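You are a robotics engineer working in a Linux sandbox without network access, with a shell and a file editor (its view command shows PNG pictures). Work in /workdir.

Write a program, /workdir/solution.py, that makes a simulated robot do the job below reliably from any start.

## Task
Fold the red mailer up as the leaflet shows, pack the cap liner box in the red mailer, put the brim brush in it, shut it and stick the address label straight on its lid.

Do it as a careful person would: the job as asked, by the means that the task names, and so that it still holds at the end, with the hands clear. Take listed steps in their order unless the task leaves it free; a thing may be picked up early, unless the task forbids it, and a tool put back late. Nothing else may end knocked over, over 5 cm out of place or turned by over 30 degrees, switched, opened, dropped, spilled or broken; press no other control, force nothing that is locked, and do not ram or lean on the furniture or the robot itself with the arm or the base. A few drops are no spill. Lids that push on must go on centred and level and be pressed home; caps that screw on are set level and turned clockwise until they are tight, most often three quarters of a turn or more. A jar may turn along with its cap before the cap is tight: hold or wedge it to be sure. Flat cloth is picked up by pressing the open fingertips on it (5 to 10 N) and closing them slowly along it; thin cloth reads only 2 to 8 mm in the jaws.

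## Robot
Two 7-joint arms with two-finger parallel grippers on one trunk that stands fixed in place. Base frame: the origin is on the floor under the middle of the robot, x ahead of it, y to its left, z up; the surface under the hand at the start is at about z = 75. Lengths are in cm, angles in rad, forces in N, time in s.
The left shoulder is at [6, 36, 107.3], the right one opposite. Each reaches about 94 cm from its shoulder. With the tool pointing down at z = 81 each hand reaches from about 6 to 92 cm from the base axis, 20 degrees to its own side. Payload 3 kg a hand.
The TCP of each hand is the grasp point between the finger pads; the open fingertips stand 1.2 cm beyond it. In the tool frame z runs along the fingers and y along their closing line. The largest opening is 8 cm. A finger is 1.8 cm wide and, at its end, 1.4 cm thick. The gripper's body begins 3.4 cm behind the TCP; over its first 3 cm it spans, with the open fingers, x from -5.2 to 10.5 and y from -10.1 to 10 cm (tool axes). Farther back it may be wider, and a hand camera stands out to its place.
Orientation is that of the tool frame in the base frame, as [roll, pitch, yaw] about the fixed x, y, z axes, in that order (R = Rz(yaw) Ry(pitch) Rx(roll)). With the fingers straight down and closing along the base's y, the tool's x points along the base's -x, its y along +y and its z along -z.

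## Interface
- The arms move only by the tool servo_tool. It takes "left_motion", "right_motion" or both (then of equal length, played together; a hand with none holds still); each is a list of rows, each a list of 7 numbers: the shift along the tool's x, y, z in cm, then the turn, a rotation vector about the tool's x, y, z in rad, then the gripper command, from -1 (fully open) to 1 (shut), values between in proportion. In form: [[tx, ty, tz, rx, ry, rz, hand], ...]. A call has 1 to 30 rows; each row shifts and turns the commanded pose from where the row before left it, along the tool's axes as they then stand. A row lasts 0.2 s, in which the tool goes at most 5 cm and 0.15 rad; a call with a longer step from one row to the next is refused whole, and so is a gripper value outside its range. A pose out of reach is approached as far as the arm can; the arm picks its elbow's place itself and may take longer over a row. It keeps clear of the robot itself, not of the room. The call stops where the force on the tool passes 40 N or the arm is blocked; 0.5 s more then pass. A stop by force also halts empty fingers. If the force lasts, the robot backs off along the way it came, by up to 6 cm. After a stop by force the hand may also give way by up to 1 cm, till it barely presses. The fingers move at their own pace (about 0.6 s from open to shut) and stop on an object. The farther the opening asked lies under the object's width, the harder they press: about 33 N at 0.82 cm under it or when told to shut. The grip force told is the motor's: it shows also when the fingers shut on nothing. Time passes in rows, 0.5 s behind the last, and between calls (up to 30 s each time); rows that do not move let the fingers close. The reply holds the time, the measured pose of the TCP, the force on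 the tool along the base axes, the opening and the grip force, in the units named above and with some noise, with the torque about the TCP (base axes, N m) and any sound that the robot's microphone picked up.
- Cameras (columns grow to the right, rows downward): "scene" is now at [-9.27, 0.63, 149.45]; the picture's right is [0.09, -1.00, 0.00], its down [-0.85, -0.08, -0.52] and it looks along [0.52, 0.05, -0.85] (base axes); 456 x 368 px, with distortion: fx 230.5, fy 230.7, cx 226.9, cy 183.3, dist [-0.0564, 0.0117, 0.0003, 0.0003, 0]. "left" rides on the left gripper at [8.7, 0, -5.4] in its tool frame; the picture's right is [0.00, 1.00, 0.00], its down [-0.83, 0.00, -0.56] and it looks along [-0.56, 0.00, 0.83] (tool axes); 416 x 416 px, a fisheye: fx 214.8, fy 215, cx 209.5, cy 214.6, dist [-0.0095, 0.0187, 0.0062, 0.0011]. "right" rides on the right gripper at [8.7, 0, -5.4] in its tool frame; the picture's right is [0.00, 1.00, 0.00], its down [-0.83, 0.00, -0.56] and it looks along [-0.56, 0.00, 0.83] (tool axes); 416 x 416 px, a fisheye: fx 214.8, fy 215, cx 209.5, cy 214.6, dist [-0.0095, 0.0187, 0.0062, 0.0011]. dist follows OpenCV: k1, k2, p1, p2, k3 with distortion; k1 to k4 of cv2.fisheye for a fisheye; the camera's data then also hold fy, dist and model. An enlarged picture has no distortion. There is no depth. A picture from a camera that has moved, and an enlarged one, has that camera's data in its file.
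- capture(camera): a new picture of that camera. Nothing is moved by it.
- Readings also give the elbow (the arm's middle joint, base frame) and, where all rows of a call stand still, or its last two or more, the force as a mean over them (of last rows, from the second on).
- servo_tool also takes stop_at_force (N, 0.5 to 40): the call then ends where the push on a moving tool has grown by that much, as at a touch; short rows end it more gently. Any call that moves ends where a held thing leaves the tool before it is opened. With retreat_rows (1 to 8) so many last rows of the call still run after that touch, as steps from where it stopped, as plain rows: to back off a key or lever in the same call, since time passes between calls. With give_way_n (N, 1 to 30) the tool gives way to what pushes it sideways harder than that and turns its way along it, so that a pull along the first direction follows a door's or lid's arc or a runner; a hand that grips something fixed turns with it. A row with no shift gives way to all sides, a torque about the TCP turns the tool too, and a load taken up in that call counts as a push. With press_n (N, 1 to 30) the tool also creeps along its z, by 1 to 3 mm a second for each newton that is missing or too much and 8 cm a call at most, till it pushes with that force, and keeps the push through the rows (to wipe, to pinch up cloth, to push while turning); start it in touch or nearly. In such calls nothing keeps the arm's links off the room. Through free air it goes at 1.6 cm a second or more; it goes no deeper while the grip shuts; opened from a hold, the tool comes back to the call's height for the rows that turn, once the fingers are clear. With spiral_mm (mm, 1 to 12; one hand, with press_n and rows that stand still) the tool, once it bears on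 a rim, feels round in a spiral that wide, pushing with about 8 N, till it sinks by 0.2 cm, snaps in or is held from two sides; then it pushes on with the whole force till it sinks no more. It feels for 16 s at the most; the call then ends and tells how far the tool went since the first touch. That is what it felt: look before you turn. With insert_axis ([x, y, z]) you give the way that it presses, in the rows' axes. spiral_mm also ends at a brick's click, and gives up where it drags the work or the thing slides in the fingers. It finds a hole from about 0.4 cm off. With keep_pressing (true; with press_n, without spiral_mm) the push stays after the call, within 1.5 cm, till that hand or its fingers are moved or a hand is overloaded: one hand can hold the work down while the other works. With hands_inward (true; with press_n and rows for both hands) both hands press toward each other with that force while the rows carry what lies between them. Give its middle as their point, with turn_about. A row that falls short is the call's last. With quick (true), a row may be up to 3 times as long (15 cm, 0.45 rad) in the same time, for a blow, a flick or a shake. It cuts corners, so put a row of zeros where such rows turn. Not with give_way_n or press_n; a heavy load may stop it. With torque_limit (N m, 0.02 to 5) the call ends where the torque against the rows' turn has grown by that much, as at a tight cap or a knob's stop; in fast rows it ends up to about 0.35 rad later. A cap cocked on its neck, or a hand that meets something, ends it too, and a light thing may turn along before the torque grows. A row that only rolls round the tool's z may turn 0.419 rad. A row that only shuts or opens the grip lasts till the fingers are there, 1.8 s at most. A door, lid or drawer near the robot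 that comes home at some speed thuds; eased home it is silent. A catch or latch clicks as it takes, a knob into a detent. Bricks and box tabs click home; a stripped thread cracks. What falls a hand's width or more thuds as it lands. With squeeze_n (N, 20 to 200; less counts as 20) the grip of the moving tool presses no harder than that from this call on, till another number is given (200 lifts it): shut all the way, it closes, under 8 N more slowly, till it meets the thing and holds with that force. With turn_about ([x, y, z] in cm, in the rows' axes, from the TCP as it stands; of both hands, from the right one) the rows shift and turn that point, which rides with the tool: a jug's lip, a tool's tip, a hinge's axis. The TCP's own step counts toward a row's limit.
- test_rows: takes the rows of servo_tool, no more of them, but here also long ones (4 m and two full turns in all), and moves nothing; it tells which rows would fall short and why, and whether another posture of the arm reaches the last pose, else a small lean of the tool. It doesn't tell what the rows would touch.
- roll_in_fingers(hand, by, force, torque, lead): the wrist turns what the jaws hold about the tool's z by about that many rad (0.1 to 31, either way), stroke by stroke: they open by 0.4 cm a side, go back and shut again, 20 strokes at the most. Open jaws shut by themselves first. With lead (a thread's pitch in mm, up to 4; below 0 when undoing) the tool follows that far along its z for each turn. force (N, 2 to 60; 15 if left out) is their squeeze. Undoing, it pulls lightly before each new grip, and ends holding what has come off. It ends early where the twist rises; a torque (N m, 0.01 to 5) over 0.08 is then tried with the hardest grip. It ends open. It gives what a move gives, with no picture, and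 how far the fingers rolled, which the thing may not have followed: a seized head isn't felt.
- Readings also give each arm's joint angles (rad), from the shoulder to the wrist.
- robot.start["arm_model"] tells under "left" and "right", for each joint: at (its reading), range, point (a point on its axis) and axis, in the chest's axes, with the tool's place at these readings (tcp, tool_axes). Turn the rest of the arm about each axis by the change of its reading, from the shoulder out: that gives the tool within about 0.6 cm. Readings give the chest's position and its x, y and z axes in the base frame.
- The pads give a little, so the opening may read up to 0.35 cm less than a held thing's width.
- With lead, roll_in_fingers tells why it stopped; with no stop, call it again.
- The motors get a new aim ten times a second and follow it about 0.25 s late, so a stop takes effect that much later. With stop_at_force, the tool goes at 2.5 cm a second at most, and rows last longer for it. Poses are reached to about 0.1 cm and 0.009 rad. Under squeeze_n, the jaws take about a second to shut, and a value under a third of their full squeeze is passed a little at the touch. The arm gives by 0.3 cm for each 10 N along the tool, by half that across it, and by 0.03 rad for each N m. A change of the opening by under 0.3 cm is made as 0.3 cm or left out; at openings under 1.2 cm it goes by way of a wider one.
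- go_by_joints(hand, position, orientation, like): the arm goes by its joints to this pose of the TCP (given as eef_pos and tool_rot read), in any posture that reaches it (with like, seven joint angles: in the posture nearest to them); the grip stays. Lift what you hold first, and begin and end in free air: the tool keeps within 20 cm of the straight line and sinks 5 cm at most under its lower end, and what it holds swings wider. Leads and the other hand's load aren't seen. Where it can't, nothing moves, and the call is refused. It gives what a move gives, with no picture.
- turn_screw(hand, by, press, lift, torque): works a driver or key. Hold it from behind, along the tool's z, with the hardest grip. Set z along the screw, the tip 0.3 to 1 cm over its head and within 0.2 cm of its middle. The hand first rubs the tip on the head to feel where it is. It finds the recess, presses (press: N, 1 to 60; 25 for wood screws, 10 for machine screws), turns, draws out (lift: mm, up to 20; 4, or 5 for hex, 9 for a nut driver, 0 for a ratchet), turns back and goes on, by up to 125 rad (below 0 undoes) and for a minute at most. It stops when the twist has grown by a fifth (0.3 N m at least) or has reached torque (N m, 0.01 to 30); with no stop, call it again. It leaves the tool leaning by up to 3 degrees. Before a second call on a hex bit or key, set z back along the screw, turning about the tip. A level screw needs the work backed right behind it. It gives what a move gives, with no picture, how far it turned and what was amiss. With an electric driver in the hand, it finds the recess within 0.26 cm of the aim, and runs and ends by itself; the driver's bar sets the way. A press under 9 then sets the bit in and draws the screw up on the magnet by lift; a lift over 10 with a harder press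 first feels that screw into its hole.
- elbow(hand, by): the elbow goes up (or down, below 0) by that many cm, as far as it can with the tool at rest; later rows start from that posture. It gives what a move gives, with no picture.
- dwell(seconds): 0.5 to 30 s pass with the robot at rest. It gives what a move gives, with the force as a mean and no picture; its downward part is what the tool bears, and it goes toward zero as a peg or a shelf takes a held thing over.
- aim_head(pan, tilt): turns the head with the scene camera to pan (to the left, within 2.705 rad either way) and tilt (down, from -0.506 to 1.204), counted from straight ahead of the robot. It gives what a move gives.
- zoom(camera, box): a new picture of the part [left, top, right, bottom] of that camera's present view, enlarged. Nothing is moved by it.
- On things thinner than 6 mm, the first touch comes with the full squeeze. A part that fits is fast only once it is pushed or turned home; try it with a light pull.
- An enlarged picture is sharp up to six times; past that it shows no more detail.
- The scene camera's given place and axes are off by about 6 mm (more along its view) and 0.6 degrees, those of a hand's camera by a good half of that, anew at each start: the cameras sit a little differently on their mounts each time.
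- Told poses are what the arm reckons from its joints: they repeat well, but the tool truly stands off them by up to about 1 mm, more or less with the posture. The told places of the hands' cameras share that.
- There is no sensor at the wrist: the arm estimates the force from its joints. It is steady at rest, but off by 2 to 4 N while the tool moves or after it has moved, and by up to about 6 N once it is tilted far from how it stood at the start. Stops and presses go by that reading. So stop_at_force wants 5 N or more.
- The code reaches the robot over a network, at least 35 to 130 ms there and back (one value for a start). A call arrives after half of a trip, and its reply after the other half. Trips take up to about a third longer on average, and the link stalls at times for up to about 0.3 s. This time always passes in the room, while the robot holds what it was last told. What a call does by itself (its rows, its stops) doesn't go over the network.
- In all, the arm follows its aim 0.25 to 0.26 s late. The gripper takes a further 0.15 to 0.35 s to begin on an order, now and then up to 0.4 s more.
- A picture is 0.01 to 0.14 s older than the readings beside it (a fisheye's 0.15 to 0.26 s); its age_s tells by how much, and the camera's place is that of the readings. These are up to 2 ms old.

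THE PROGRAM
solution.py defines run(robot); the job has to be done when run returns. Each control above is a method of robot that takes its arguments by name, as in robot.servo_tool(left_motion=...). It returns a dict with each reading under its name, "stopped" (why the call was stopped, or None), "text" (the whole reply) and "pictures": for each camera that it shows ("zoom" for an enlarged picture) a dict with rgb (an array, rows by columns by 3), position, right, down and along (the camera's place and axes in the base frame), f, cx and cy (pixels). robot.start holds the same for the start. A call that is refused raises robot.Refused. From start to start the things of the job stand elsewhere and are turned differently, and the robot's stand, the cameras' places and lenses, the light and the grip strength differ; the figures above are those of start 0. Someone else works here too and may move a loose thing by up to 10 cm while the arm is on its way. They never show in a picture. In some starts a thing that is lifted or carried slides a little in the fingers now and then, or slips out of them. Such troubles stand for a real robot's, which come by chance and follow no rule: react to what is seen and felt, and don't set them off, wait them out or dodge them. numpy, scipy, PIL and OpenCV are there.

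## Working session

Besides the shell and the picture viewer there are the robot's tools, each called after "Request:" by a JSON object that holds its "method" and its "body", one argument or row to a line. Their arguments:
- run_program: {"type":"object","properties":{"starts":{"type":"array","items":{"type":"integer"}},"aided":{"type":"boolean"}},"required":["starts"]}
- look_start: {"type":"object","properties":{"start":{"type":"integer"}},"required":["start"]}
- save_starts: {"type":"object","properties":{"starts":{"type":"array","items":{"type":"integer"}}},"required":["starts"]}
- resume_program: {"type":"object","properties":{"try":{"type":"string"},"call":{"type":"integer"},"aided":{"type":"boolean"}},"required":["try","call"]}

Start 0 reads:
time: 0.0
left_eef_pos: [50.05, 18.59, 105.14]
left_tool_rot: [-3.142, 0.0, -3.142]
left_wrist_force: [0.0, 0.0, 0.0]
left_ft_torque: [0.0, 0.0, 0.0]
left_width: 8.0
left_gripper_force: 0.2
left_joint angles: [0.269, -0.199, 0.103, 2.346, 0.024, 0.995, 0.356]
left_elbow: [7.5, 34.7, 139.91]
right_eef_pos: [56.45, -27.54, 110.21]
right_tool_rot: [3.14, 0.0, 3.141]
right_wrist_force: [0.0, 0.0, 0.0]
right_ft_torque: [0.0, 0.0, 0.0]
right_width: 8.0
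right_gripper_force: 0.1
right_joint angles: [0.091, -0.131, 0.072, 2.14, 0.012, 1.133, 0.157]
right_elbow: [10.0, -34.98, 139.7]
chest position: [0.02, 0.01, 107.3]
chest axes: [[1.0, 0.0, 0.0], [0.0, 1.0, 0.0], [0.0, 0.0, 1.0]]
head pan, tilt: [0.089, 1.019]
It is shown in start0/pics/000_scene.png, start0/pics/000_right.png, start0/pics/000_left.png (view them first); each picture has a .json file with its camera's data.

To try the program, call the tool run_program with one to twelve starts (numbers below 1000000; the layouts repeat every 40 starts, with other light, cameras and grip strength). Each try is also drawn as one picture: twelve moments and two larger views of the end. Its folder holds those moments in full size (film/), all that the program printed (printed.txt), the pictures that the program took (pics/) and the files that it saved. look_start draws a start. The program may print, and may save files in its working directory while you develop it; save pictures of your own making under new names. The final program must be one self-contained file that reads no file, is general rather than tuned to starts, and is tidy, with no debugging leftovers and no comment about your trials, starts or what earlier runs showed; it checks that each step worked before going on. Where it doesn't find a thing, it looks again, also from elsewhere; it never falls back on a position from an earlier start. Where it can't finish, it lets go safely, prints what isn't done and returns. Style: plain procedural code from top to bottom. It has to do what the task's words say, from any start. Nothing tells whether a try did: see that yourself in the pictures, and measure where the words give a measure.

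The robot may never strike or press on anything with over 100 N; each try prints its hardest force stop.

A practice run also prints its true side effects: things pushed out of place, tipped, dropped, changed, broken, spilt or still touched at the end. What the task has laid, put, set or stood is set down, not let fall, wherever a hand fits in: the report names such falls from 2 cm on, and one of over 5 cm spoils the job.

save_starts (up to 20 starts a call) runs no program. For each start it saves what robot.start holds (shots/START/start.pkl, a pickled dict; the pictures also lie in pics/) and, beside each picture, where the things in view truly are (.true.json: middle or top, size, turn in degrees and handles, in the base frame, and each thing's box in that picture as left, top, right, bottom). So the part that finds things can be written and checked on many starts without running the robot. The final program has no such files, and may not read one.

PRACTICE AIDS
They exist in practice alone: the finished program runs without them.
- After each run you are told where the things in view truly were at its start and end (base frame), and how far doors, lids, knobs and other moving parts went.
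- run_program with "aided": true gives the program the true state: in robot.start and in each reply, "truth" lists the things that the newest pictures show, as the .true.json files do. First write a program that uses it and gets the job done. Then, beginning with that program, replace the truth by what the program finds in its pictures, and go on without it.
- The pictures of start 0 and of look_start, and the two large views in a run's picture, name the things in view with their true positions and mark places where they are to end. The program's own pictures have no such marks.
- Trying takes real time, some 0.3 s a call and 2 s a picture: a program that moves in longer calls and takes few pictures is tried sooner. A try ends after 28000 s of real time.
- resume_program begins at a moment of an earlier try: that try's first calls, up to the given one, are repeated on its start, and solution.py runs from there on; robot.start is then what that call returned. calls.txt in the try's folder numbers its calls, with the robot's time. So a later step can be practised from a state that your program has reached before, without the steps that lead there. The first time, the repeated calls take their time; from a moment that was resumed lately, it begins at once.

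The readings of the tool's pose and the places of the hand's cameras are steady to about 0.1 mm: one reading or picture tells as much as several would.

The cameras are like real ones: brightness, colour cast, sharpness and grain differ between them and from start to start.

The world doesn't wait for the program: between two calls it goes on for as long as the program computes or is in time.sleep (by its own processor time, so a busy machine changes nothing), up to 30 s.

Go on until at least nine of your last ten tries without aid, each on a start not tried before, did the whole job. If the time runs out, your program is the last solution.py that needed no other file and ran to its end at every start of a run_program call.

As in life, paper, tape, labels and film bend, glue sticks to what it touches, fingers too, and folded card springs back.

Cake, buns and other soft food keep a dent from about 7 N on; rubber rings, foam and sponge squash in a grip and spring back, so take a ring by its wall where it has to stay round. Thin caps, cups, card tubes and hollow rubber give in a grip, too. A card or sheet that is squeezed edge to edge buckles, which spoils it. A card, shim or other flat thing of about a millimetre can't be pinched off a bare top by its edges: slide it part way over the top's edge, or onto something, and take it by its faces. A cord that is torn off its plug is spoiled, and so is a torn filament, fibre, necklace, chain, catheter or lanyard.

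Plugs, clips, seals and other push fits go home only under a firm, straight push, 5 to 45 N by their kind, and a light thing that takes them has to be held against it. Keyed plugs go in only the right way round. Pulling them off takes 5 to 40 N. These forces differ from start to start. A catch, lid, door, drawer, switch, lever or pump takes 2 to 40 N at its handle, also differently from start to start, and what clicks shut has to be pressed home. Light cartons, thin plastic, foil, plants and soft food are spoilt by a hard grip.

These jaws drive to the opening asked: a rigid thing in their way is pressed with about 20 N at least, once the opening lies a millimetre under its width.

```bash
cd /workdir; ls -laR . | head -50; cat start0/pics/*.json; nproc; free -g; python3 -V
```

```text
.:
total 16
drwxr-xr-x  4 agent agent 4096 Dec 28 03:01 .
drwxr-xr-x 22 root  root  4096 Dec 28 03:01 ..
drwxr-xr-x  2 agent agent 4096 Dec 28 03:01 pics
drwxr-xr-x  3 agent agent 4096 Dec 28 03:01 start0

./pics:
total 8
drwxr-xr-x 2 agent agent 4096 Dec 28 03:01 .
drwxr-xr-x 4 agent agent 4096 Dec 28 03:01 ..

./start0:
total 12
drwxr-xr-x 3 agent agent 4096 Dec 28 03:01 .
drwxr-xr-x 4 agent agent 4096 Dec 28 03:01 ..
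drwxr-xr-x 2 agent agent 4096 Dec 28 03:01 pics

./start0/pics:
total 684
drwxr-xr-x 2 agent agent   4096 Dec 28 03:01 .
drwxr-xr-x 3 agent agent   4096 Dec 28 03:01 ..
-rw-r--r-- 1 agent agent    265 Jan  1  1970 000_left.json
-rw-r--r-- 1 agent agent 242451 Jan  1  1970 000_left.png
-rw-r--r-- 1 agent agent    270 Jan  1  1970 000_right.json
-rw-r--r-- 1 agent agent 213938 Jan  1  1970 000_right.png
-rw-r--r-- 1 agent agent    273 Jan  1  1970 000_scene.json
-rw-r--r-- 1 agent agent 214135 Jan  1  1970 000_scene.png
{"position": [41.36, 18.49, 110.46], "right": [0.0001, 1.0, 0.0], "down": [0.8272, -0.0001, 0.562], "along": [0.562, -0.0001, -0.8272], "f": 214.8, "cx": 209.5, "cy": 214.6, "fy": 215.0, "dist": [-0.0095, 0.0187, 0.0062, 0.0011], "model": "fisheye", "age_s": 0.255}{"position": [47.88, -27.52, 115.55], "right": [0.0002, 1.0, 0.0007], "down": [0.8267, -0.0006, 0.5628], "along": [0.5628, 0.0005, -0.8267], "f": 214.8, "cx": 209.5, "cy": 214.6, "fy": 215.0, "dist": [-0.0095, 0.0187, 0.0062, 0.0011], "model": "fisheye", "age_s": 0.211}{"position": [-9.27, 0.63, 149.45], "right": [0.0883, -0.9961, 0.0], "down": [-0.8483, -0.0752, -0.5242], "along": [0.5222, 0.0463, -0.8516], "f": 230.5, "cx": 226.9, "cy": 183.3, "fy": 230.7, "dist": [-0.0564, 0.0117, 0.0003, 0.0003, 0], "model": "radial", "age_s": 0.046}2
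               total        used        free      shared  buff/cache   available
Mem:               3           0           3           0           0           3
Swap:              0           0           0
Python 3.13.15
```

View /workdir/start0/pics/000_scene.png

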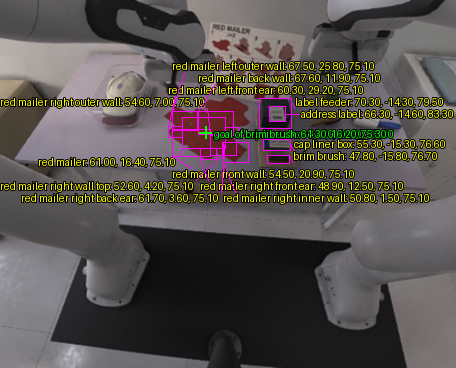

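View /workdir/start0/pics/000_right.png

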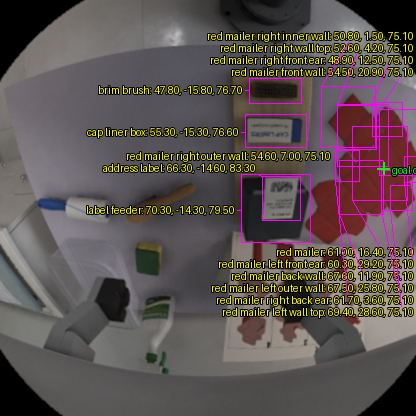

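View /workdir/start0/pics/000_left.png

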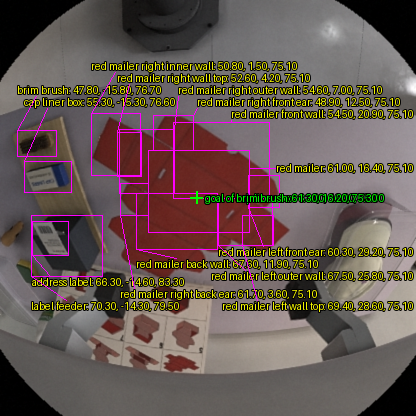

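Request:
{"method": "save_starts", "body": {
  "starts": [0,1,2,3,4,5,6,7,8,9,10,11,12,13,14,15,16,17,18,19]
}}

```text
shots/0: start.pkl, pics/000_scene.true.json, pics/000_right.true.json, pics/000_left.true.json
shots/1: start.pkl, pics/000_scene.true.json, pics/000_right.true.json, pics/000_left.true.json
shots/2: start.pkl, pics/000_scene.true.json, pics/000_right.true.json, pics/000_left.true.json
shots/3: start.pkl, pics/000_scene.true.json, pics/000_right.true.json, pics/000_left.true.json
shots/4: start.pkl, pics/000_scene.true.json, pics/000_right.true.json, pics/000_left.true.json
shots/5: start.pkl, pics/000_scene.true.json, pics/000_right.true.json, pics/000_left.true.json
shots/6: start.pkl, pics/000_scene.true.json, pics/000_right.true.json, pics/000_left.true.json
shots/7: start.pkl, pics/000_scene.true.json, pics/000_right.true.json, pics/000_left.true.json
shots/8: start.pkl, pics/000_scene.true.json, pics/000_right.true.json, pics/000_left.true.json
shots/9: start.pkl, pics/000_scene.true.json, pics/000_right.true.json, pics/000_left.true.json
shots/10: start.pkl, pics/000_scene.true.json, pics/000_right.true.json, pics/000_left.true.json
shots/11: start.pkl, pics/000_scene.true.json, pics/000_right.true.json, pics/000_left.true.json
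shots/12: start.pkl, pics/000_scene.true.json, pics/000_right.true.json, pics/000_left.true.json
shots/13: start.pkl, pics/000_scene.true.json, pics/000_right.true.json, pics/000_left.true.json
shots/14: start.pkl, pics/000_scene.true.json, pics/000_right.true.json, pics/000_left.true.json
shots/15: start.pkl, pics/000_scene.true.json, pics/000_right.true.json, pics/000_left.true.json
shots/16: start.pkl, pics/000_scene.true.json, pics/000_right.true.json, pics/000_left.true.json
shots/17: start.pkl, pics/000_scene.true.json, pics/000_right.true.json, pics/000_left.true.json
shots/18: start.pkl, pics/000_scene.true.json, pics/000_right.true.json, pics/000_left.true.json
shots/19: start.pkl, pics/000_scene.true.json, pics/000_right.true.json, pics/000_left.true.json
```

```bash
cd /workdir; ls -R shots | head -30; cat shots/0/pics/*scene.true.json; python3 -c "
import pickle
d=pickle.load(open('shots/0/start.pkl','rb'))
for k,v in d.items():
    if k=='pictures':
        for c,p in v.items(): print(c,{a:(b.shape if hasattr(b,'shape') else b) for a,b in p.items()})
    else: print(k,':',v)
"; pip list 2>/dev/null
```

```text
shots:
0
1
10
11
12
13
14
15
16
17
18
19
2
3
4
5
6
7
8
9

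shots/0:
pics
start.pkl

shots/0/pics:
000_left.json
000_left.png
000_left.true.json
{"time_s": 0.0, "things": [{"name": "red mailer", "centre": [61.0, 16.4, 75.1], "size": [16.6, 9.8, 0.3], "yaw": -125.0, "tilt": 0, "foot_top_z": [75.0, 75.3], "box": [182, 117, 225, 148]}, {"name": "cap liner box", "centre": [55.3, -15.3, 76.6], "size": [10.5, 4.5, 1.7], "yaw": -86.0, "tilt": 0, "foot_top_z": [75.8, 77.5], "box": [263, 139, 290, 150]}, {"name": "red mailer inside", "top": [61.3, 16.2, 75.3], "size": [12.2, 7.1], "yaw": -125.0}, {"name": "brim brush", "centre": [47.8, -15.8, 76.7], "size": [9.0, 3.2, 1.8], "yaw": -86.0, "tilt": 0, "foot_top_z": [75.8, 77.6], "box": [267, 155, 289, 163]}, {"name": "address label", "centre": [66.3, -14.6, 83.3], "size": [6.0, 8.5, 0.0], "yaw": -86.0, "tilt": 0, "foot_top_z": [83.2, 83.4], "box": [269, 106, 285, 121]}, {"name": "red mailer front wall", "centre": [54.5, 20.9, 75.1], "moves": "turns", "axis": [0.57, 0.82, 0.0], "pivot": [57.0, 19.2, 75.1], "now": 0.0, "shut_open": [90.0, 0.0], "box": [172, 129, 210, 156]}, {"name": "red mailer right front ear", "centre": [48.9, 12.5, 75.1], "handles": [[48.3, 11.0, 75.1]], "moves": "turns", "axis": [-0.82, 0.57, 0.0], "pivot": [49.9, 14.4, 75.1], "now": -0.0, "shut_open": [90.0, 0.0], "box": [200, 148, 216, 159]}, {"name": "red mailer right outer wall", "centre": [54.6, 7.0, 75.1], "moves": "turns", "axis": [-0.82, 0.57, 0.0], "pivot": [56.3, 9.5, 75.1], "now": -0.0, "shut_open": [90.0, 0.0], "box": [210, 135, 236, 155]}, {"name": "red mailer right wall top", "centre": [52.6, 4.2, 75.1], "moves": "turns", "axis": [-0.82, 0.57, 0.0], "pivot": [52.8, 4.5, 75.1], "now": -0.0, "shut_open": [90.0, 0.0], "box": [222, 142, 236, 155]}, {"name": "red mailer left front ear", "centre": [60.3, 29.2, 75.1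], "handles": [[61.5, 30.2, 75.1]], "moves": "turns", "axis": [0.82, -0.57, 0.0], "pivot": [58.9, 27.5, 75.1], "now": -0.0, "shut_open": [90.0, 0.0], "box": [168, 126, 182, 137]}, {"name": "red mailer right inner wall", "centre": [50.8, 1.5, 75.1], "handles": [[49.5, -0.3, 75.1]], "moves": "turns", "axis": [-0.82, 0.57, 0.0], "pivot": [52.5, 4.0, 75.1], "now": -0.0, "shut_open": [90.0, 0.0], "box": [223, 142, 248, 162]}, {"name": "red mailer back wall", "centre": [67.6, 11.9, 75.1], "moves": "turns", "axis": [-0.57, -0.82, 0.0], "pivot": [65.1, 13.6, 75.1], "now": -0.0, "shut_open": [90.0, 0.0], "box": [198, 111, 233, 134]}, {"name": "red mailer left outer wall", "centre": [67.5, 25.8, 75.1], "moves": "turns", "axis": [0.82, -0.57, 0.0], "pivot": [65.7, 23.3, 75.1], "now": -0.0, "shut_open": [90.0, 0.0], "box": [172, 111, 197, 130]}, {"name": "red mailer right back ear", "centre": [61.7, 3.6, 75.1], "handles": [[60.5, 2.6, 75.1]], "moves": "turns", "axis": [-0.82, 0.57, 0.0], "pivot": [63.1, 5.3, 75.1], "now": 0.0, "shut_open": [90.0, 0.0], "box": [225, 127, 238, 138]}, {"name": "label feeder", "centre": [70.3, -14.3, 79.5], "size": [12.0, 11.8, 7.5], "yaw": -86.0, "tilt": 0, "foot_top_z": [75.8, 83.3], "box": [259, 98, 291, 128]}, {"name": "red mailer left wall top", "centre": [69.4, 28.6, 75.1], "moves": "turns", "axis": [0.82, -0.57, 0.0], "pivot": [69.2, 28.3, 75.1], "now": -0.0, "shut_open": [90.0, 0.0]}]}stopped : None
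text : time: 0.0
left_eef_pos: [50.05, 18.59, 105.14]
left_tool_rot: [-3.142, 0.0, -3.142]
left_wrist_force: [0.0, 0.0, 0.0]
left_ft_torque: [0.0, 0.0, 0.0]
left_width: 8.0
left_gripper_force: 0.2
left_joint angles: [0.269, -0.199, 0.103, 2.346, 0.024, 0.995, 0.356]
left_elbow: [7.5, 34.7, 139.91]
right_eef_pos: [56.45, -27.54, 110.21]
right_tool_rot: [3.14, 0.0, 3.141]
right_wrist_force: [0.0, 0.0, 0.0]
right_ft_torque: [0.0, 0.0, 0.0]
right_width: 8.0
right_gripper_force: 0.1
right_joint angles: [0.091, -0.131, 0.072, 2.14, 0.012, 1.133, 0.157]
right_elbow: [10.0, -34.98, 139.7]
chest position: [0.02, 0.01, 107.3]
chest axes: [[1.0, 0.0, 0.0], [0.0, 1.0, 0.0], [0.0, 0.0, 1.0]]
head pan, tilt: [0.089, 1.019]
time : 0.0
left_eef_pos : [50.05, 18.59, 105.14]
left_tool_rot : [-3.142, 0.0, -3.142]
left_wrist_force : [0.0, 0.0, 0.0]
left_ft_torque : [0.0, 0.0, 0.0]
left_width : 8.0
left_gripper_force : 0.2
left_joint angles : [0.269, -0.199, 0.103, 2.346, 0.024, 0.995, 0.356]
left_elbow : [7.5, 34.7, 139.91]
right_eef_pos : [56.45, -27.54, 110.21]
right_tool_rot : [3.14, 0.0, 3.141]
right_wrist_force : [0.0, 0.0, 0.0]
right_ft_torque : [0.0, 0.0, 0.0]
right_width : 8.0
right_gripper_force : 0.1
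right_joint angles : [0.091, -0.131, 0.072, 2.14, 0.012, 1.133, 0.157]
right_elbow : [10.0, -34.98, 139.7]
chest position : [0.02, 0.01, 107.3]
chest axes : [[1.0, 0.0, 0.0], [0.0, 1.0, 0.0], [0.0, 0.0, 1.0]]
head pan, tilt : [0.089, 1.019]
scene {'position': (3,), 'right': (3,), 'down': (3,), 'along': (3,), 'f': 230.5, 'cx': 226.9, 'cy': 183.3, 'fy': 230.7, 'dist': (5,), 'model': 'radial', 'age_s': 0.046, 'rgb': (368, 456, 3)}
right {'position': (3,), 'right': (3,), 'down': (3,), 'along': (3,), 'f': 214.8, 'cx': 209.5, 'cy': 214.6, 'fy': 215.0, 'dist': (4,), 'model': 'fisheye', 'age_s': 0.211, 'rgb': (416, 416, 3)}
left {'position': (3,), 'right': (3,), 'down': (3,), 'along': (3,), 'f': 214.8, 'cx': 209.5, 'cy': 214.6, 'fy': 215.0, 'dist': (4,), 'model': 'fisheye', 'age_s': 0.255, 'rgb': (416, 416, 3)}
arm_model : {'left': {'at': [0.26965, -0.19844, 0.10332, 2.34572, 0.02461, 0.99414, 0.35692], 'range': [[-2.86234, 2.86234], [-1.72788, 1.72788], [-2.86234, 2.86234], [0.10472, 3.03687], [-2.86234, 2.86234], [-0.57596, 3.12414], [-3.64774, 2.07694]], 'point': [[6.0, 36.0, 0.0], [6.0, 36.0, 0.0], [0.0, 37.66, 30.98], [7.52, 34.7, 32.6], [41.81, 21.67, 18.55], [41.81, 21.67, 18.55], [50.05, 18.59, 7.85]], 'axis': [[0.0, 0.0, -1.0], [0.2664, 0.9639, 0.0], [0.19, -0.0525, -0.9804], [0.3624, 0.9318, 0.0203], [-0.7849, 0.2934, 0.5458], [0.35, 0.9368, -0.0003], [0.0007, 0.0, 1.0]], 'slides': [False, False, False, False, False, False, False], 'tcp': [50.04, 18.59, -2.15], 'tool_axes': [[-1.0, 0.0006, 0.0007], [0.0006, 1.0, 0.0], [-0.0007, 0.0, -1.0]]}, 'right': {'at': [0.09058, -0.13107, 0.07226, 2.1389, 0.01134, 1.13307, 0.15795], 'range': [[-2.86234, 2.86234], [-1.72788, 1.72788], [-2.86234, 2.86234], [0.10472, 3.03687], [-2.86234, 2.86234], [-0.57596, 3.12414], [-3.64774, 2.07694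]], 'point': [[6.0, -36.0, 0.0], [6.0, -36.0, 0.0], [1.89, -36.37, 31.33], [9.96, -35.04, 32.4], [47.75, -28.94, 23.62], [47.75, -28.94, 23.62], [56.44, -27.55, 12.92]], 'axis': [[0.0, 0.0, 1.0], [-0.0905, 0.9959, 0.0], [-0.1302, -0.0118, 0.9914], [-0.1615, 0.9868, -0.0094], [0.8946, 0.1423, -0.4235], [-0.1567, 0.9876, 0.0009], [0.0003, 0.0009, -1.0]], 'slides': [False, False, False, False, False, False, False], 'tcp': [56.44, -27.54, 2.92], 'tool_axes': [[-1.0, 0.0005, -0.0003], [0.0005, 1.0, 0.0009], [0.0003, 0.0009, -1.0]]}}
```

Request:
{"method": "save_starts", "body": {
  "starts": [20,21,22,23,24,25,26,27,28,29,30,31,32,33,34,35,36,37,38,39]
}}

```text
shots/20: start.pkl, pics/000_scene.true.json, pics/000_right.true.json, pics/000_left.true.json
shots/21: start.pkl, pics/000_scene.true.json, pics/000_right.true.json, pics/000_left.true.json
shots/22: start.pkl, pics/000_scene.true.json, pics/000_right.true.json, pics/000_left.true.json
shots/23: start.pkl, pics/000_scene.true.json, pics/000_right.true.json, pics/000_left.true.json
shots/24: start.pkl, pics/000_scene.true.json, pics/000_right.true.json, pics/000_left.true.json
shots/25: start.pkl, pics/000_scene.true.json, pics/000_right.true.json, pics/000_left.true.json
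shots/26: start.pkl, pics/000_scene.true.json, pics/000_right.true.json, pics/000_left.true.json
shots/27: start.pkl, pics/000_scene.true.json, pics/000_right.true.json, pics/000_left.true.json
shots/28: start.pkl, pics/000_scene.true.json, pics/000_right.true.json, pics/000_left.true.json
shots/29: start.pkl, pics/000_scene.true.json, pics/000_right.true.json, pics/000_left.true.json
shots/30: start.pkl, pics/000_scene.true.json, pics/000_right.true.json, pics/000_left.true.json
shots/31: start.pkl, pics/000_scene.true.json, pics/000_right.true.json, pics/000_left.true.json
shots/32: start.pkl, pics/000_scene.true.json, pics/000_right.true.json, pics/000_left.true.json
shots/33: start.pkl, pics/000_scene.true.json, pics/000_right.true.json, pics/000_left.true.json
shots/34: start.pkl, pics/000_scene.true.json, pics/000_right.true.json, pics/000_left.true.json
shots/35: start.pkl, pics/000_scene.true.json, pics/000_right.true.json, pics/000_left.true.json
shots/36: start.pkl, pics/000_scene.true.json, pics/000_right.true.json, pics/000_left.true.json
shots/37: start.pkl, pics/000_scene.true.json, pics/000_right.true.json, pics/000_left.true.json
shots/38: start.pkl, pics/000_scene.true.json, pics/000_right.true.json, pics/000_left.true.json
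shots/39: start.pkl, pics/000_scene.true.json, pics/000_right.true.json, pics/000_left.true.json
```

```bash
cd /workdir; cat > solution.py <<'E'
import numpy as np
def run(robot):
    r = robot.zoom(camera="scene", box=[200, 15, 320, 100])
    r = robot.zoom(camera="scene", box=[150, 80, 310, 180])
    for t in robot.start.get("truth", []): print(t)
E
python3 - <<'E'
import json,glob
from PIL import Image
W=Image.new('RGB',(456*4,368*3))
for i in range(12):
    W.paste(Image.open(f'shots/{i}/pics/000_scene.png'),(456*(i%4),368*(i//4)))
W.save('m.png')
for i in range(20):
    d={}
    for f in glob.glob(f'shots/{i}/pics/*.true.json'):
        for t in json.load(open(f))['things']: d[t['name']]=t
    print(i,[(n,t.get('centre',t.get('top')),t.get('size'),t.get('yaw')) for n,t in d.items() if 'moves' not in t])
E
```

```text
0 [('red mailer', [61.0, 16.4, 75.1], [16.6, 9.8, 0.3], -125.0), ('cap liner box', [55.3, -15.3, 76.6], [10.5, 4.5, 1.7], -86.0), ('red mailer inside', [61.3, 16.2, 75.3], [12.2, 7.1], -125.0), ('brim brush', [47.8, -15.8, 76.7], [9.0, 3.2, 1.8], -86.0), ('address label', [66.3, -14.6, 83.3], [6.0, 8.5, 0.0], -86.0), ('label feeder', [70.3, -14.3, 79.5], [12.0, 11.8, 7.5], -86.0)]
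1 [('red mailer', [60.9, 20.9, 75.1], [16.6, 9.8, 0.3], -103.0), ('cap liner box', [62.8, -11.8, 76.6], [10.5, 4.5, 1.7], -74.0), ('red mailer inside', [61.3, 20.8, 75.3], [12.2, 7.1], -103.0), ('brim brush', [55.6, -13.9, 76.7], [9.0, 3.2, 1.8], -74.0), ('address label', [73.4, -8.8, 83.3], [6.0, 8.5, 0.0], -74.0)]
2 [('red mailer', [63.2, 31.0, 75.1], [16.6, 9.8, 0.3], -79.0), ('cap liner box', [62.2, -3.2, 76.6], [10.5, 4.5, 1.7], -84.0), ('red mailer inside', [63.6, 31.1, 75.3], [12.2, 7.1], -79.0), ('brim brush', [54.8, -4.0, 76.7], [9.0, 3.2, 1.8], -84.0), ('address label', [73.2, -1.9, 83.3], [6.0, 8.5, 0.0], -84.0), ('parcel board', [67.7, -2.6, 75.4], [15.0, 33.0, 0.8], -84.0)]
3 [('red mailer', [49.7, 20.3, 75.1], [16.6, 9.8, 0.3], -111.0), ('cap liner box', [52.3, -9.6, 76.6], [10.5, 4.5, 1.7], -84.0), ('red mailer inside', [50.1, 20.2, 75.3], [12.2, 7.1], -111.0), ('brim brush', [44.9, -10.5, 76.7], [9.0, 3.2, 1.8], -84.0), ('address label', [63.3, -8.4, 83.3], [6.0, 8.5, 0.0], -84.0), ('cap brush', [65.9, -32.8, 76.6], [17.5, 3.8, 3.2], -62.0), ('label feeder', [67.3, -8.0, 79.5], [12.0, 11.8, 7.5], -84.0), ('parcel board', [57.8, -9.0, 75.4], [15.0, 33.0, 0.8], -84.0)]
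4 [('red mailer', [54.1, 22.5, 75.1], [16.6, 9.8, 0.3], -65.0), ('cap liner box', [52.6, -12.3, 76.6], [10.5, 4.5, 1.7], -90.0), ('red mailer inside', [54.5, 22.7, 75.3], [12.2, 7.1], -65.0), ('brim brush', [45.1, -12.3, 76.7], [9.0, 3.2, 1.8], -90.0), ('address label', [63.6, -12.2, 83.3], [6.0, 8.5, 0.0], -90.0)]
5 [('red mailer', [55.2, 20.4, 75.1], [16.6, 9.8, 0.3], -86.0), ('cap liner box', [57.8, -15.7, 76.6], [10.5, 4.5, 1.7], -77.0), ('red mailer inside', [55.6, 20.4, 75.3], [12.2, 7.1], -86.0), ('brim brush', [50.5, -17.4, 76.7], [9.0, 3.2, 1.8], -77.0), ('address label', [68.6, -13.2, 83.3], [6.0, 8.5, 0.0], -77.0), ('parcel board', [63.2, -14.5, 75.4], [15.0, 33.0, 0.8], -77.0), ('label feeder', [72.5, -12.2, 79.5], [12.0, 11.8, 7.5], -77.0)]
6 [('red mailer', [59.9, 22.1, 75.1], [16.6, 9.8, 0.3], -124.0), ('cap liner box', [69.7, -11.5, 76.6], [10.5, 4.5, 1.7], 85.0), ('red mailer inside', [60.2, 21.9, 75.3], [12.2, 7.1], -124.0), ('brim brush', [77.2, -12.1, 76.7], [9.0, 3.2, 1.8], 85.0), ('address label', [58.7, -10.7, 83.3], [6.0, 8.5, 0.0], 85.0), ('cap brush', [70.9, -32.8, 76.6], [17.5, 3.8, 3.2], -62.0), ('label feeder', [54.7, -10.4, 79.5], [12.0, 11.8, 7.5], 85.0), ('parcel board', [64.3, -11.1, 75.4], [15.0, 33.0, 0.8], 85.0), ('sponge', [89.0, -38.5, 76.6], None, None)]
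7 [('red mailer', [67.1, 25.5, 75.1], [16.6, 9.8, 0.3], 54.0), ('cap liner box', [67.4, -8.7, 76.6], [10.5, 4.5, 1.7], -82.0), ('red mailer inside', [66.7, 25.7, 75.3], [12.2, 7.1], 54.0), ('brim brush', [60.0, -9.7, 76.7], [9.0, 3.2, 1.8], -82.0), ('address label', [78.3, -7.2, 83.3], [6.0, 8.5, 0.0], -82.0), ('parcel board', [72.8, -7.9, 75.4], [15.0, 33.0, 0.8], -82.0), ('cap brush', [80.9, -32.8, 76.6], [17.5, 3.8, 3.2], -62.0), ('label feeder', [82.4, -6.6, 79.5], [12.0, 11.8, 7.5], -82.0)]
8 [('red mailer', [59.4, 11.0, 75.1], [16.6, 9.8, 0.3], -77.0), ('cap liner box', [59.0, -28.5, 76.6], [10.5, 4.5, 1.7], -84.0), ('red mailer inside', [59.7, 11.1, 75.3], [12.2, 7.1], -77.0), ('brim brush', [51.6, -29.2, 76.7], [9.0, 3.2, 1.8], -84.0), ('address label', [70.0, -27.4, 83.3], [6.0, 8.5, 0.0], -84.0), ('parcel board', [64.5, -28.0, 75.4], [15.0, 33.0, 0.8], -84.0), ('label feeder', [74.0, -27.0, 79.5], [12.0, 11.8, 7.5], -84.0)]
9 [('red mailer', [62.3, 19.3, 75.1], [16.6, 9.8, 0.3], -52.0), ('cap liner box', [64.1, -9.1, 76.6], [10.5, 4.5, 1.7], -91.0), ('red mailer inside', [62.6, 19.5, 75.3], [12.2, 7.1], -52.0), ('brim brush', [56.6, -9.0, 76.7], [9.0, 3.2, 1.8], -91.0), ('address label', [75.2, -9.3, 83.3], [6.0, 8.5, 0.0], -91.0), ('parcel board', [69.6, -9.2, 75.4], [15.0, 33.0, 0.8], -91.0)]
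10 [('red mailer', [56.0, 16.2, 75.1], [16.6, 9.8, 0.3], -65.0), ('cap liner box', [63.4, -18.8, 76.6], [10.5, 4.5, 1.7], -85.0), ('red mailer inside', [56.4, 16.3, 75.3], [12.2, 7.1], -65.0), ('brim brush', [55.9, -19.6, 76.7], [9.0, 3.2, 1.8], -85.0), ('address label', [74.4, -17.8, 83.3], [6.0, 8.5, 0.0], -85.0), ('parcel board', [68.9, -18.3, 75.4], [15.0, 33.0, 0.8], -85.0)]
11 [('red mailer', [62.9, 29.5, 75.1], [16.6, 9.8, 0.3], -119.0), ('cap liner box', [68.7, -4.0, 76.6], [10.5, 4.5, 1.7], -85.0), ('red mailer inside', [63.3, 29.3, 75.3], [12.2, 7.1], -119.0), ('brim brush', [61.3, -4.7, 76.7], [9.0, 3.2, 1.8], -85.0), ('address label', [79.7, -3.1, 83.3], [6.0, 8.5, 0.0], -85.0)]
12 [('red mailer', [54.5, 14.4, 75.1], [16.6, 9.8, 0.3], -91.0), ('cap liner box', [55.7, -20.3, 76.6], [10.5, 4.5, 1.7], -74.0), ('red mailer inside', [54.9, 14.4, 75.3], [12.2, 7.1], -91.0), ('brim brush', [48.5, -22.3, 76.7], [9.0, 3.2, 1.8], -74.0), ('address label', [66.3, -17.4, 83.3], [6.0, 8.5, 0.0], -74.0), ('label feeder', [70.2, -16.3, 79.5], [12.0, 11.8, 7.5], -74.0), ('parcel board', [61.0, -18.8, 75.4], [15.0, 33.0, 0.8], -74.0), ('cap brush', [70.9, -42.8, 76.6], [17.5, 3.8, 3.2], -62.0)]
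13 [('red mailer', [55.5, 21.4, 75.1], [16.6, 9.8, 0.3], -93.0), ('cap liner box', [57.3, -14.8, 76.6], [10.5, 4.5, 1.7], 179.0), ('red mailer inside', [55.9, 21.4, 75.3], [12.2, 7.1], -93.0), ('brim brush', [57.4, -7.3, 76.7], [9.0, 3.2, 1.8], 179.0), ('address label', [57.2, -25.9, 83.3], [6.0, 8.5, 0.0], 179.0), ('label feeder', [57.1, -29.9, 79.5], [12.0, 11.8, 7.5], 179.0), ('parcel board', [57.2, -20.3, 75.4], [15.0, 33.0, 0.8], 179.0)]
14 [('red mailer', [56.4, 24.1, 75.1], [16.6, 9.8, 0.3], -64.0), ('cap liner box', [61.6, -5.0, 76.6], [10.5, 4.5, 1.7], -91.0), ('red mailer inside', [56.7, 24.2, 75.3], [12.2, 7.1], -64.0), ('brim brush', [54.1, -4.8, 76.7], [9.0, 3.2, 1.8], -91.0), ('address label', [72.6, -5.3, 83.3], [6.0, 8.5, 0.0], -91.0), ('parcel board', [67.1, -5.1, 75.4], [15.0, 33.0, 0.8], -91.0), ('label feeder', [76.7, -5.3, 79.5], [12.0, 11.8, 7.5], -91.0), ('cap brush', [75.9, -27.8, 76.6], [17.5, 3.8, 3.2], -62.0)]
15 [('red mailer', [62.4, 25.9, 75.1], [16.6, 9.8, 0.3], -73.0), ('cap liner box', [66.6, -7.6, 76.6], [10.5, 4.5, 1.7], -80.0), ('red mailer inside', [62.7, 26.0, 75.3], [12.2, 7.1], -73.0), ('brim brush', [59.2, -8.9, 76.7], [9.0, 3.2, 1.8], -80.0), ('address label', [77.4, -5.6, 83.3], [6.0, 8.5, 0.0], -80.0), ('parcel board', [72.0, -6.6, 75.4], [15.0, 33.0, 0.8], -80.0), ('label feeder', [81.4, -4.8, 79.5], [12.0, 11.8, 7.5], -80.0), ('cap brush', [80.9, -32.8, 76.6], [17.5, 3.8, 3.2], -62.0)]
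16 [('red mailer', [61.6, 15.0, 75.1], [16.6, 9.8, 0.3], -87.0), ('cap liner box', [59.4, -18.9, 76.6], [10.5, 4.5, 1.7], -93.0), ('red mailer inside', [62.0, 15.0, 75.3], [12.2, 7.1], -87.0), ('brim brush', [51.9, -18.5, 76.7], [9.0, 3.2, 1.8], -93.0), ('address label', [70.5, -19.5, 83.3], [6.0, 8.5, 0.0], -93.0), ('parcel board', [64.9, -19.2, 75.4], [15.0, 33.0, 0.8], -93.0), ('label feeder', [74.5, -19.7, 79.5], [12.0, 11.8, 7.5], -93.0)]
17 [('red mailer', [58.3, 14.5, 75.1], [16.6, 9.8, 0.3], -62.0), ('cap liner box', [56.5, -19.8, 76.6], [10.5, 4.5, 1.7], -91.0), ('red mailer inside', [58.6, 14.7, 75.3], [12.2, 7.1], -62.0), ('brim brush', [49.0, -19.6, 76.7], [9.0, 3.2, 1.8], -91.0), ('address label', [67.5, -20.1, 83.3], [6.0, 8.5, 0.0], -91.0)]
18 [('red mailer', [52.1, 23.6, 75.1], [16.6, 9.8, 0.3], -127.0), ('cap liner box', [48.6, -10.2, 76.6], [10.5, 4.5, 1.7], -87.0), ('red mailer inside', [52.4, 23.4, 75.3], [12.2, 7.1], -127.0), ('brim brush', [41.1, -10.6, 76.7], [9.0, 3.2, 1.8], -87.0), ('address label', [59.7, -9.8, 83.3], [6.0, 8.5, 0.0], -87.0), ('label feeder', [63.7, -9.6, 79.5], [12.0, 11.8, 7.5], -87.0), ('parcel board', [54.1, -10.0, 75.4], [15.0, 33.0, 0.8], -87.0)]
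19 [('red mailer', [65.5, 15.6, 75.1], [16.6, 9.8, 0.3], -86.0), ('cap liner box', [68.3, -16.3, 76.6], [10.5, 4.5, 1.7], -92.0), ('red mailer inside', [65.9, 15.7, 75.3], [12.2, 7.1], -86.0), ('brim brush', [60.8, -16.1, 76.7], [9.0, 3.2, 1.8], -92.0), ('address label', [79.4, -16.6, 83.3], [6.0, 8.5, 0.0], -92.0), ('parcel board', [73.8, -16.5, 75.4], [15.0, 33.0, 0.8], -92.0), ('label feeder', [83.4, -16.7, 79.5], [12.0, 11.8, 7.5], -92.0), ('cap brush', [80.9, -37.8, 76.6], [17.5, 3.8, 3.2], -62.0)]
```

Request:
{"method": "run_program", "body": {
  "starts": [0],
  "aided": true
}}

```text
start 0: the program ran to its end; ended at 0 s after 2 calls; force stops 0; side effects: none; picture: runs/003_start0/film.png
truly, at the start (base frame, cm): red mailer middle [61.0, 16.4, 75.1], turned -125.0 degrees; cap liner box middle [55.3, -15.3, 76.6], turned -86.0 degrees; red mailer inside top [61.3, 16.2, 75.3], turned -125.0 degrees; brim brush middle [47.8, -15.8, 76.7], turned -86.0 degrees; address label middle [66.3, -14.6, 83.3], turned -86.0 degrees; red mailer front wall middle [54.5, 20.9, 75.1], turned to 0.0 degrees (shut 90.0, open 0.0); red mailer right front ear middle [48.9, 12.5, 75.1], turned to -0.0 degrees (shut 90.0, open 0.0); red mailer right outer wall middle [54.6, 7.0, 75.1], turned to -0.0 degrees (shut 90.0, open 0.0); red mailer right wall top middle [52.6, 4.2, 75.1], turned to -0.0 degrees (shut 90.0, open 0.0); red mailer left front ear middle [60.3, 29.2, 75.1], turned to -0.0 degrees (shut 90.0, open 0.0); red mailer right inner wall middle [50.8, 1.5, 75.1], turned to -0.0 degrees (shut 90.0, open 0.0); red mailer back wall middle [67.6, 11.9, 75.1], turned to -0.0 degrees (shut 90.0, open 0.0); red mailer left outer wall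 middle [67.5, 25.8, 75.1], turned to -0.0 degrees (shut 90.0, open 0.0); red mailer right back ear middle [61.7, 3.6, 75.1], turned to 0.0 degrees (shut 90.0, open 0.0); label feeder middle [70.3, -14.3, 79.5], turned -86.0 degrees; red mailer left wall top middle [69.4, 28.6, 75.1], turned to -0.0 degrees (shut 90.0, open 0.0)
truly, at the end (base frame, cm): red mailer middle [61.0, 16.4, 75.1], turned -125.0 degrees; cap liner box middle [55.3, -15.3, 76.6], turned -86.0 degrees; red mailer inside top [61.3, 16.2, 75.3], turned -125.0 degrees; brim brush middle [47.8, -15.8, 76.7], turned -86.0 degrees; address label middle [66.3, -14.6, 83.3], turned -86.0 degrees; red mailer front wall middle [54.5, 20.9, 75.1], turned to 0.0 degrees (shut 90.0, open 0.0); red mailer right front ear middle [48.9, 12.5, 75.1], turned to -0.0 degrees (shut 90.0, open 0.0); red mailer right outer wall middle [54.6, 7.0, 75.1], turned to -0.0 degrees (shut 90.0, open 0.0); red mailer right wall top middle [52.6, 4.2, 75.1], turned to -0.0 degrees (shut 90.0, open 0.0); red mailer left front ear middle [60.3, 29.2, 75.1], turned to -0.0 degrees (shut 90.0, open 0.0); red mailer right inner wall middle [50.8, 1.5, 75.1], turned to -0.0 degrees (shut 90.0, open 0.0); red mailer back wall middle [67.6, 11.9, 75.1], turned to -0.0 degrees (shut 90.0, open 0.0); red mailer left outer wall middle [67.5, 25.8, 75.1], turned to -0.0 degrees (shut 90.0, open 0.0); red mailer right back ear middle [61.7, 3.6, 75.1], turned to 0.0 degrees (shut 90.0, open 0.0); label feeder middle [70.3, -14.3, 79.5], turned -86.0 degrees; red mailer left wall top middle [69.4, 28.6, 75.1], turned to -0.0 degrees (shut 90.0, open 0.0)
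truly, parts that move: red mailer front wall turns from 90 (shut) to 0 (open) degrees: 0 at the start, 0 to 0 on the way, 0 at the end; red mailer right front ear turns from 90 (shut) to 0 (open) degrees: -0 at the start, -0 to -0 on the way, -0 at the end; red mailer right outer wall turns from 90 (shut) to 0 (open) degrees: -0 at the start, -0 to -0 on the way, -0 at the end; red mailer right wall top turns from 90 (shut) to 0 (open) degrees: -0 at the start, -0 to -0 on the way, -0 at the end; red mailer left front ear turns from 90 (shut) to 0 (open) degrees: -0 at the start, -0 to -0 on the way, -0 at the end; red mailer right inner wall turns from 90 (shut) to 0 (open) degrees: -0 at the start, -0 to -0 on the way, -0 at the end; red mailer back wall turns from 90 (shut) to 0 (open) degrees: -0 at the start, -0 to -0 on the way, -0 at the end; red mailer left outer wall turns from 90 (shut) to 0 (open) degrees: -0 at the start, -0 to -0 on the way, -0 at the end
5, 4.5, 1.7], 'yaw': -86.0, 'tilt': 0, 'foot_top_z': [75.8, 77.5]}
{'name': 'red mailer inside', 'top': [61.3, 16.2, 75.3], 'size': [12.2, 7.1], 'yaw': -125.0}
{'name': 'brim brush', 'centre': [47.8, -15.8, 76.7], 'size': [9.0, 3.2, 1.8], 'yaw': -86.0, 'tilt': 0, 'foot_top_z': [75.8, 77.6]}
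{'name': 'address label', 'centre': [66.3, -14.6, 83.3], 'size': [6.0, 8.5, 0.0], 'yaw': -86.0, 'tilt': 0, 'foot_top_z': [83.2, 83.4]}
{'name': 'red mailer front wall', 'centre': [54.5, 20.9, 75.1], 'moves': 'turns', 'axis': [0.57, 0.82, 0.0], 'pivot': [57.0, 19.2, 75.1], 'now': 0.0, 'shut_open': [90.0, 0.0]}
{'name': 'red mailer right front ear', 'centre': [48.9, 12.5, 75.1], 'handles': [[48.3, 11.0, 75.1]], 'moves': 'turns', 'axis': [-0.82, 0.57, 0.0], 'pivot': [49.9, 14.4, 75.1], 'now': -0.0, 'shut_open': [90.0, 0.0]}
{'name': 'red mailer right outer wall', 'centre': [54.6, 7.0, 75.1], 'moves': 'turns', 'axis': [-0.82, 0.57, 0.0], 'pivot': [56.3, 9.5, 75.1], 'now': -0.0, 'shut_open': [90.0, 0.0]}
{'name': 'red mailer right wall top', 'centre': [52.6, 4.2, 75.1], 'moves': 'turns', 'axis': [-0.82, 0.57, 0.0], 'pivot': [52.8, 4.5, 75.1], 'now': -0.0, 'shut_open': [90.0, 0.0]}
{'name': 'red mailer left front ear', 'centre': [60.3, 29.2, 75.1], 'handles': [[61.5, 30.2, 75.1]], 'moves': 'turns', 'axis': [0.82, -0.57, 0.0], 'pivot': [58.9, 27.5, 75.1], 'now': -0.0, 'shut_open': [90.0, 0.0]}
{'name': 'red mailer right inner wall', 'centre': [50.8, 1.5, 75.1], 'handles': [[49.5, -0.3, 75.1]], 'moves': 'turns', 'axis': [-0.82, 0.57, 0.0], 'pivot': [52.5, 4.0, 75.1], 'now': -0.0, 'shut_open': [90.0, 0.0]}
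{'name': 'red mailer back wall', 'centre': [67.6, 11.9, 75.1], 'moves': 'turns', 'axis': [-0.57, -0.82, 0.0], 'pivot': [65.1, 13.6, 75.1], 'now': -0.0, 'shut_open': [90.0, 0.0]}
{'name': 'red mailer left outer wall', 'centre': [67.5, 25.8, 75.1], 'moves': 'turns', 'axis': [0.82, -0.57, 0.0], 'pivot': [65.7, 23.3, 75.1], 'now': -0.0, 'shut_open': [90.0, 0.0]}
{'name': 'red mailer right back ear', 'centre': [61.7, 3.6, 75.1], 'handles': [[60.5, 2.6, 75.1]], 'moves': 'turns', 'axis': [-0.82, 0.57, 0.0], 'pivot': [63.1, 5.3, 75.1], 'now': 0.0, 'shut_open': [90.0, 0.0]}
{'name': 'label feeder', 'centre': [70.3, -14.3, 79.5], 'size': [12.0, 11.8, 7.5], 'yaw': -86.0, 'tilt': 0, 'foot_top_z': [75.8, 83.3]}
{'name': 'red mailer left wall top', 'centre': [69.4, 28.6, 75.1], 'moves': 'turns', 'axis': [0.82, -0.57, 0.0], 'pivot': [69.2, 28.3, 75.1], 'now': -0.0, 'shut_open': [90.0, 0.0]}
```

View /workdir/m.png

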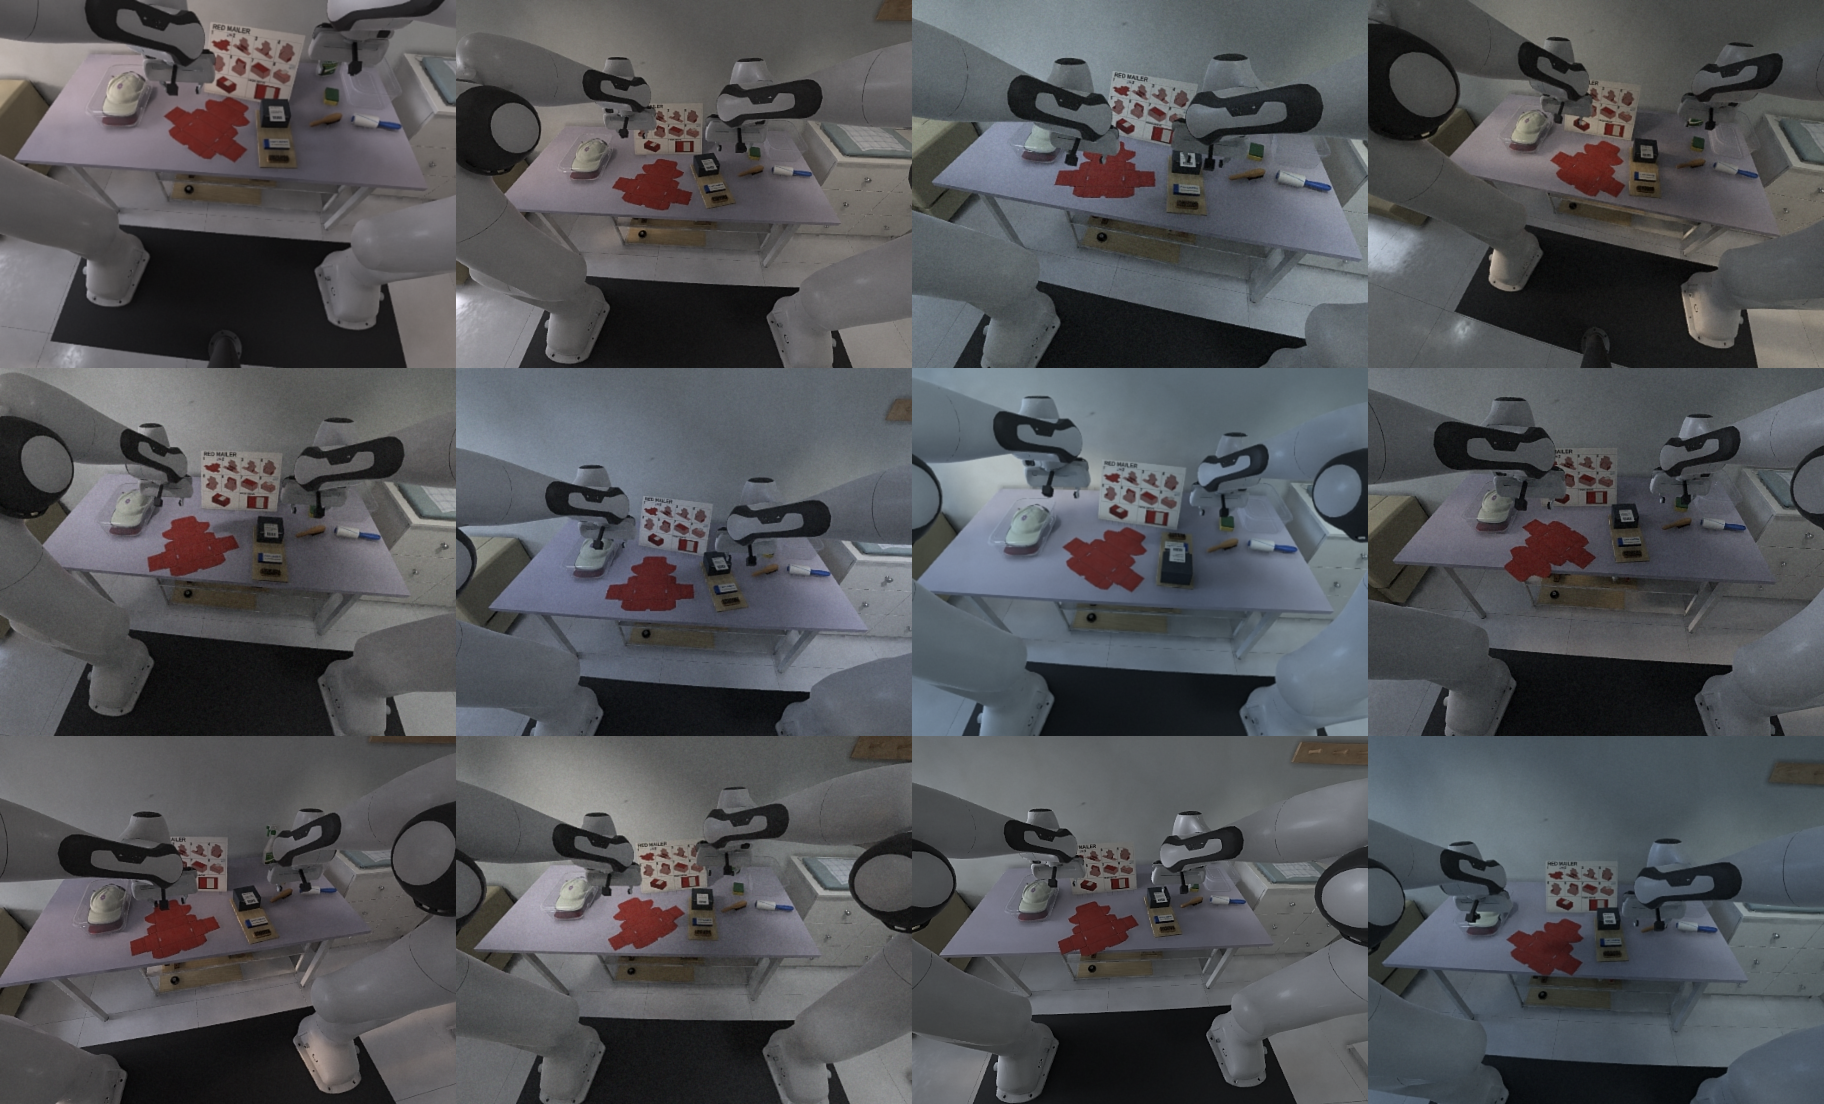

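```bash
cd /workdir; ls -R runs/003_start0; cat runs/003_start0/calls.txt; cat runs/003_start0/pics/*.json; python3 -c "
from PIL import Image
import glob
for f in glob.glob('runs/003_start0/pics/*.png'): print(f, Image.open(f).size)"
```

```text
runs/003_start0:
calls.txt
film
film.png
pics
printed.txt
solution.py

runs/003_start0/film:
00_0s.png
01_0s.png
02_0s.png
03_0s.png
04_0s.png
05_0s.png
06_0s.png
07_0s.png
08_0s.png
09_0s.png
10_0s.png
11_0s.png

runs/003_start0/pics:
000_left.json
000_left.png
000_right.json
000_right.png
000_scene.json
000_scene.png
001_zoom.json
001_zoom.png
002_zoom.json
002_zoom.png
1 0.1 s zoom
2 0.1 s zoom
{"position": [41.36, 18.49, 110.46], "right": [0.0001, 1.0, 0.0], "down": [0.8272, -0.0001, 0.562], "along": [0.562, -0.0001, -0.8272], "f": 214.8, "cx": 209.5, "cy": 214.6, "fy": 215.0, "dist": [-0.0095, 0.0187, 0.0062, 0.0011], "model": "fisheye", "age_s": 0.255}{"position": [47.88, -27.52, 115.55], "right": [0.0002, 1.0, 0.0007], "down": [0.8267, -0.0006, 0.5628], "along": [0.5628, 0.0005, -0.8267], "f": 214.8, "cx": 209.5, "cy": 214.6, "fy": 215.0, "dist": [-0.0095, 0.0187, 0.0062, 0.0011], "model": "fisheye", "age_s": 0.211}{"position": [-9.27, 0.63, 149.45], "right": [0.0883, -0.9961, 0.0], "down": [-0.8483, -0.0752, -0.5242], "along": [0.5222, 0.0463, -0.8516], "f": 230.5, "cx": 226.9, "cy": 183.3, "fy": 230.7, "dist": [-0.0564, 0.0117, 0.0003, 0.0003, 0], "model": "radial", "age_s": 0.046}{"position": [-9.27, 0.63, 149.45], "right": [0.0883, -0.9961, 0.0], "down": [-0.8483, -0.0752, -0.5242], "along": [0.5222, 0.0463, -0.8516], "f": 845.8, "cx": 101.9, "cy": 660.2, "age_s": 0.039}{"position": [-9.27, 0.63, 149.45], "right": [0.0883, -0.9961, 0.0], "down": [-0.8483, -0.0752, -0.5242], "along": [0.5222, 0.0463, -0.8516], "f": 645.1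, "cx": 219.0, "cy": 337.9, "age_s": 0.042}runs/003_start0/pics/000_scene.png (456, 368)
runs/003_start0/pics/000_left.png (416, 416)
runs/003_start0/pics/000_right.png (416, 416)
runs/003_start0/pics/001_zoom.png (456, 373)
runs/003_start0/pics/002_zoom.png (456, 373)
```

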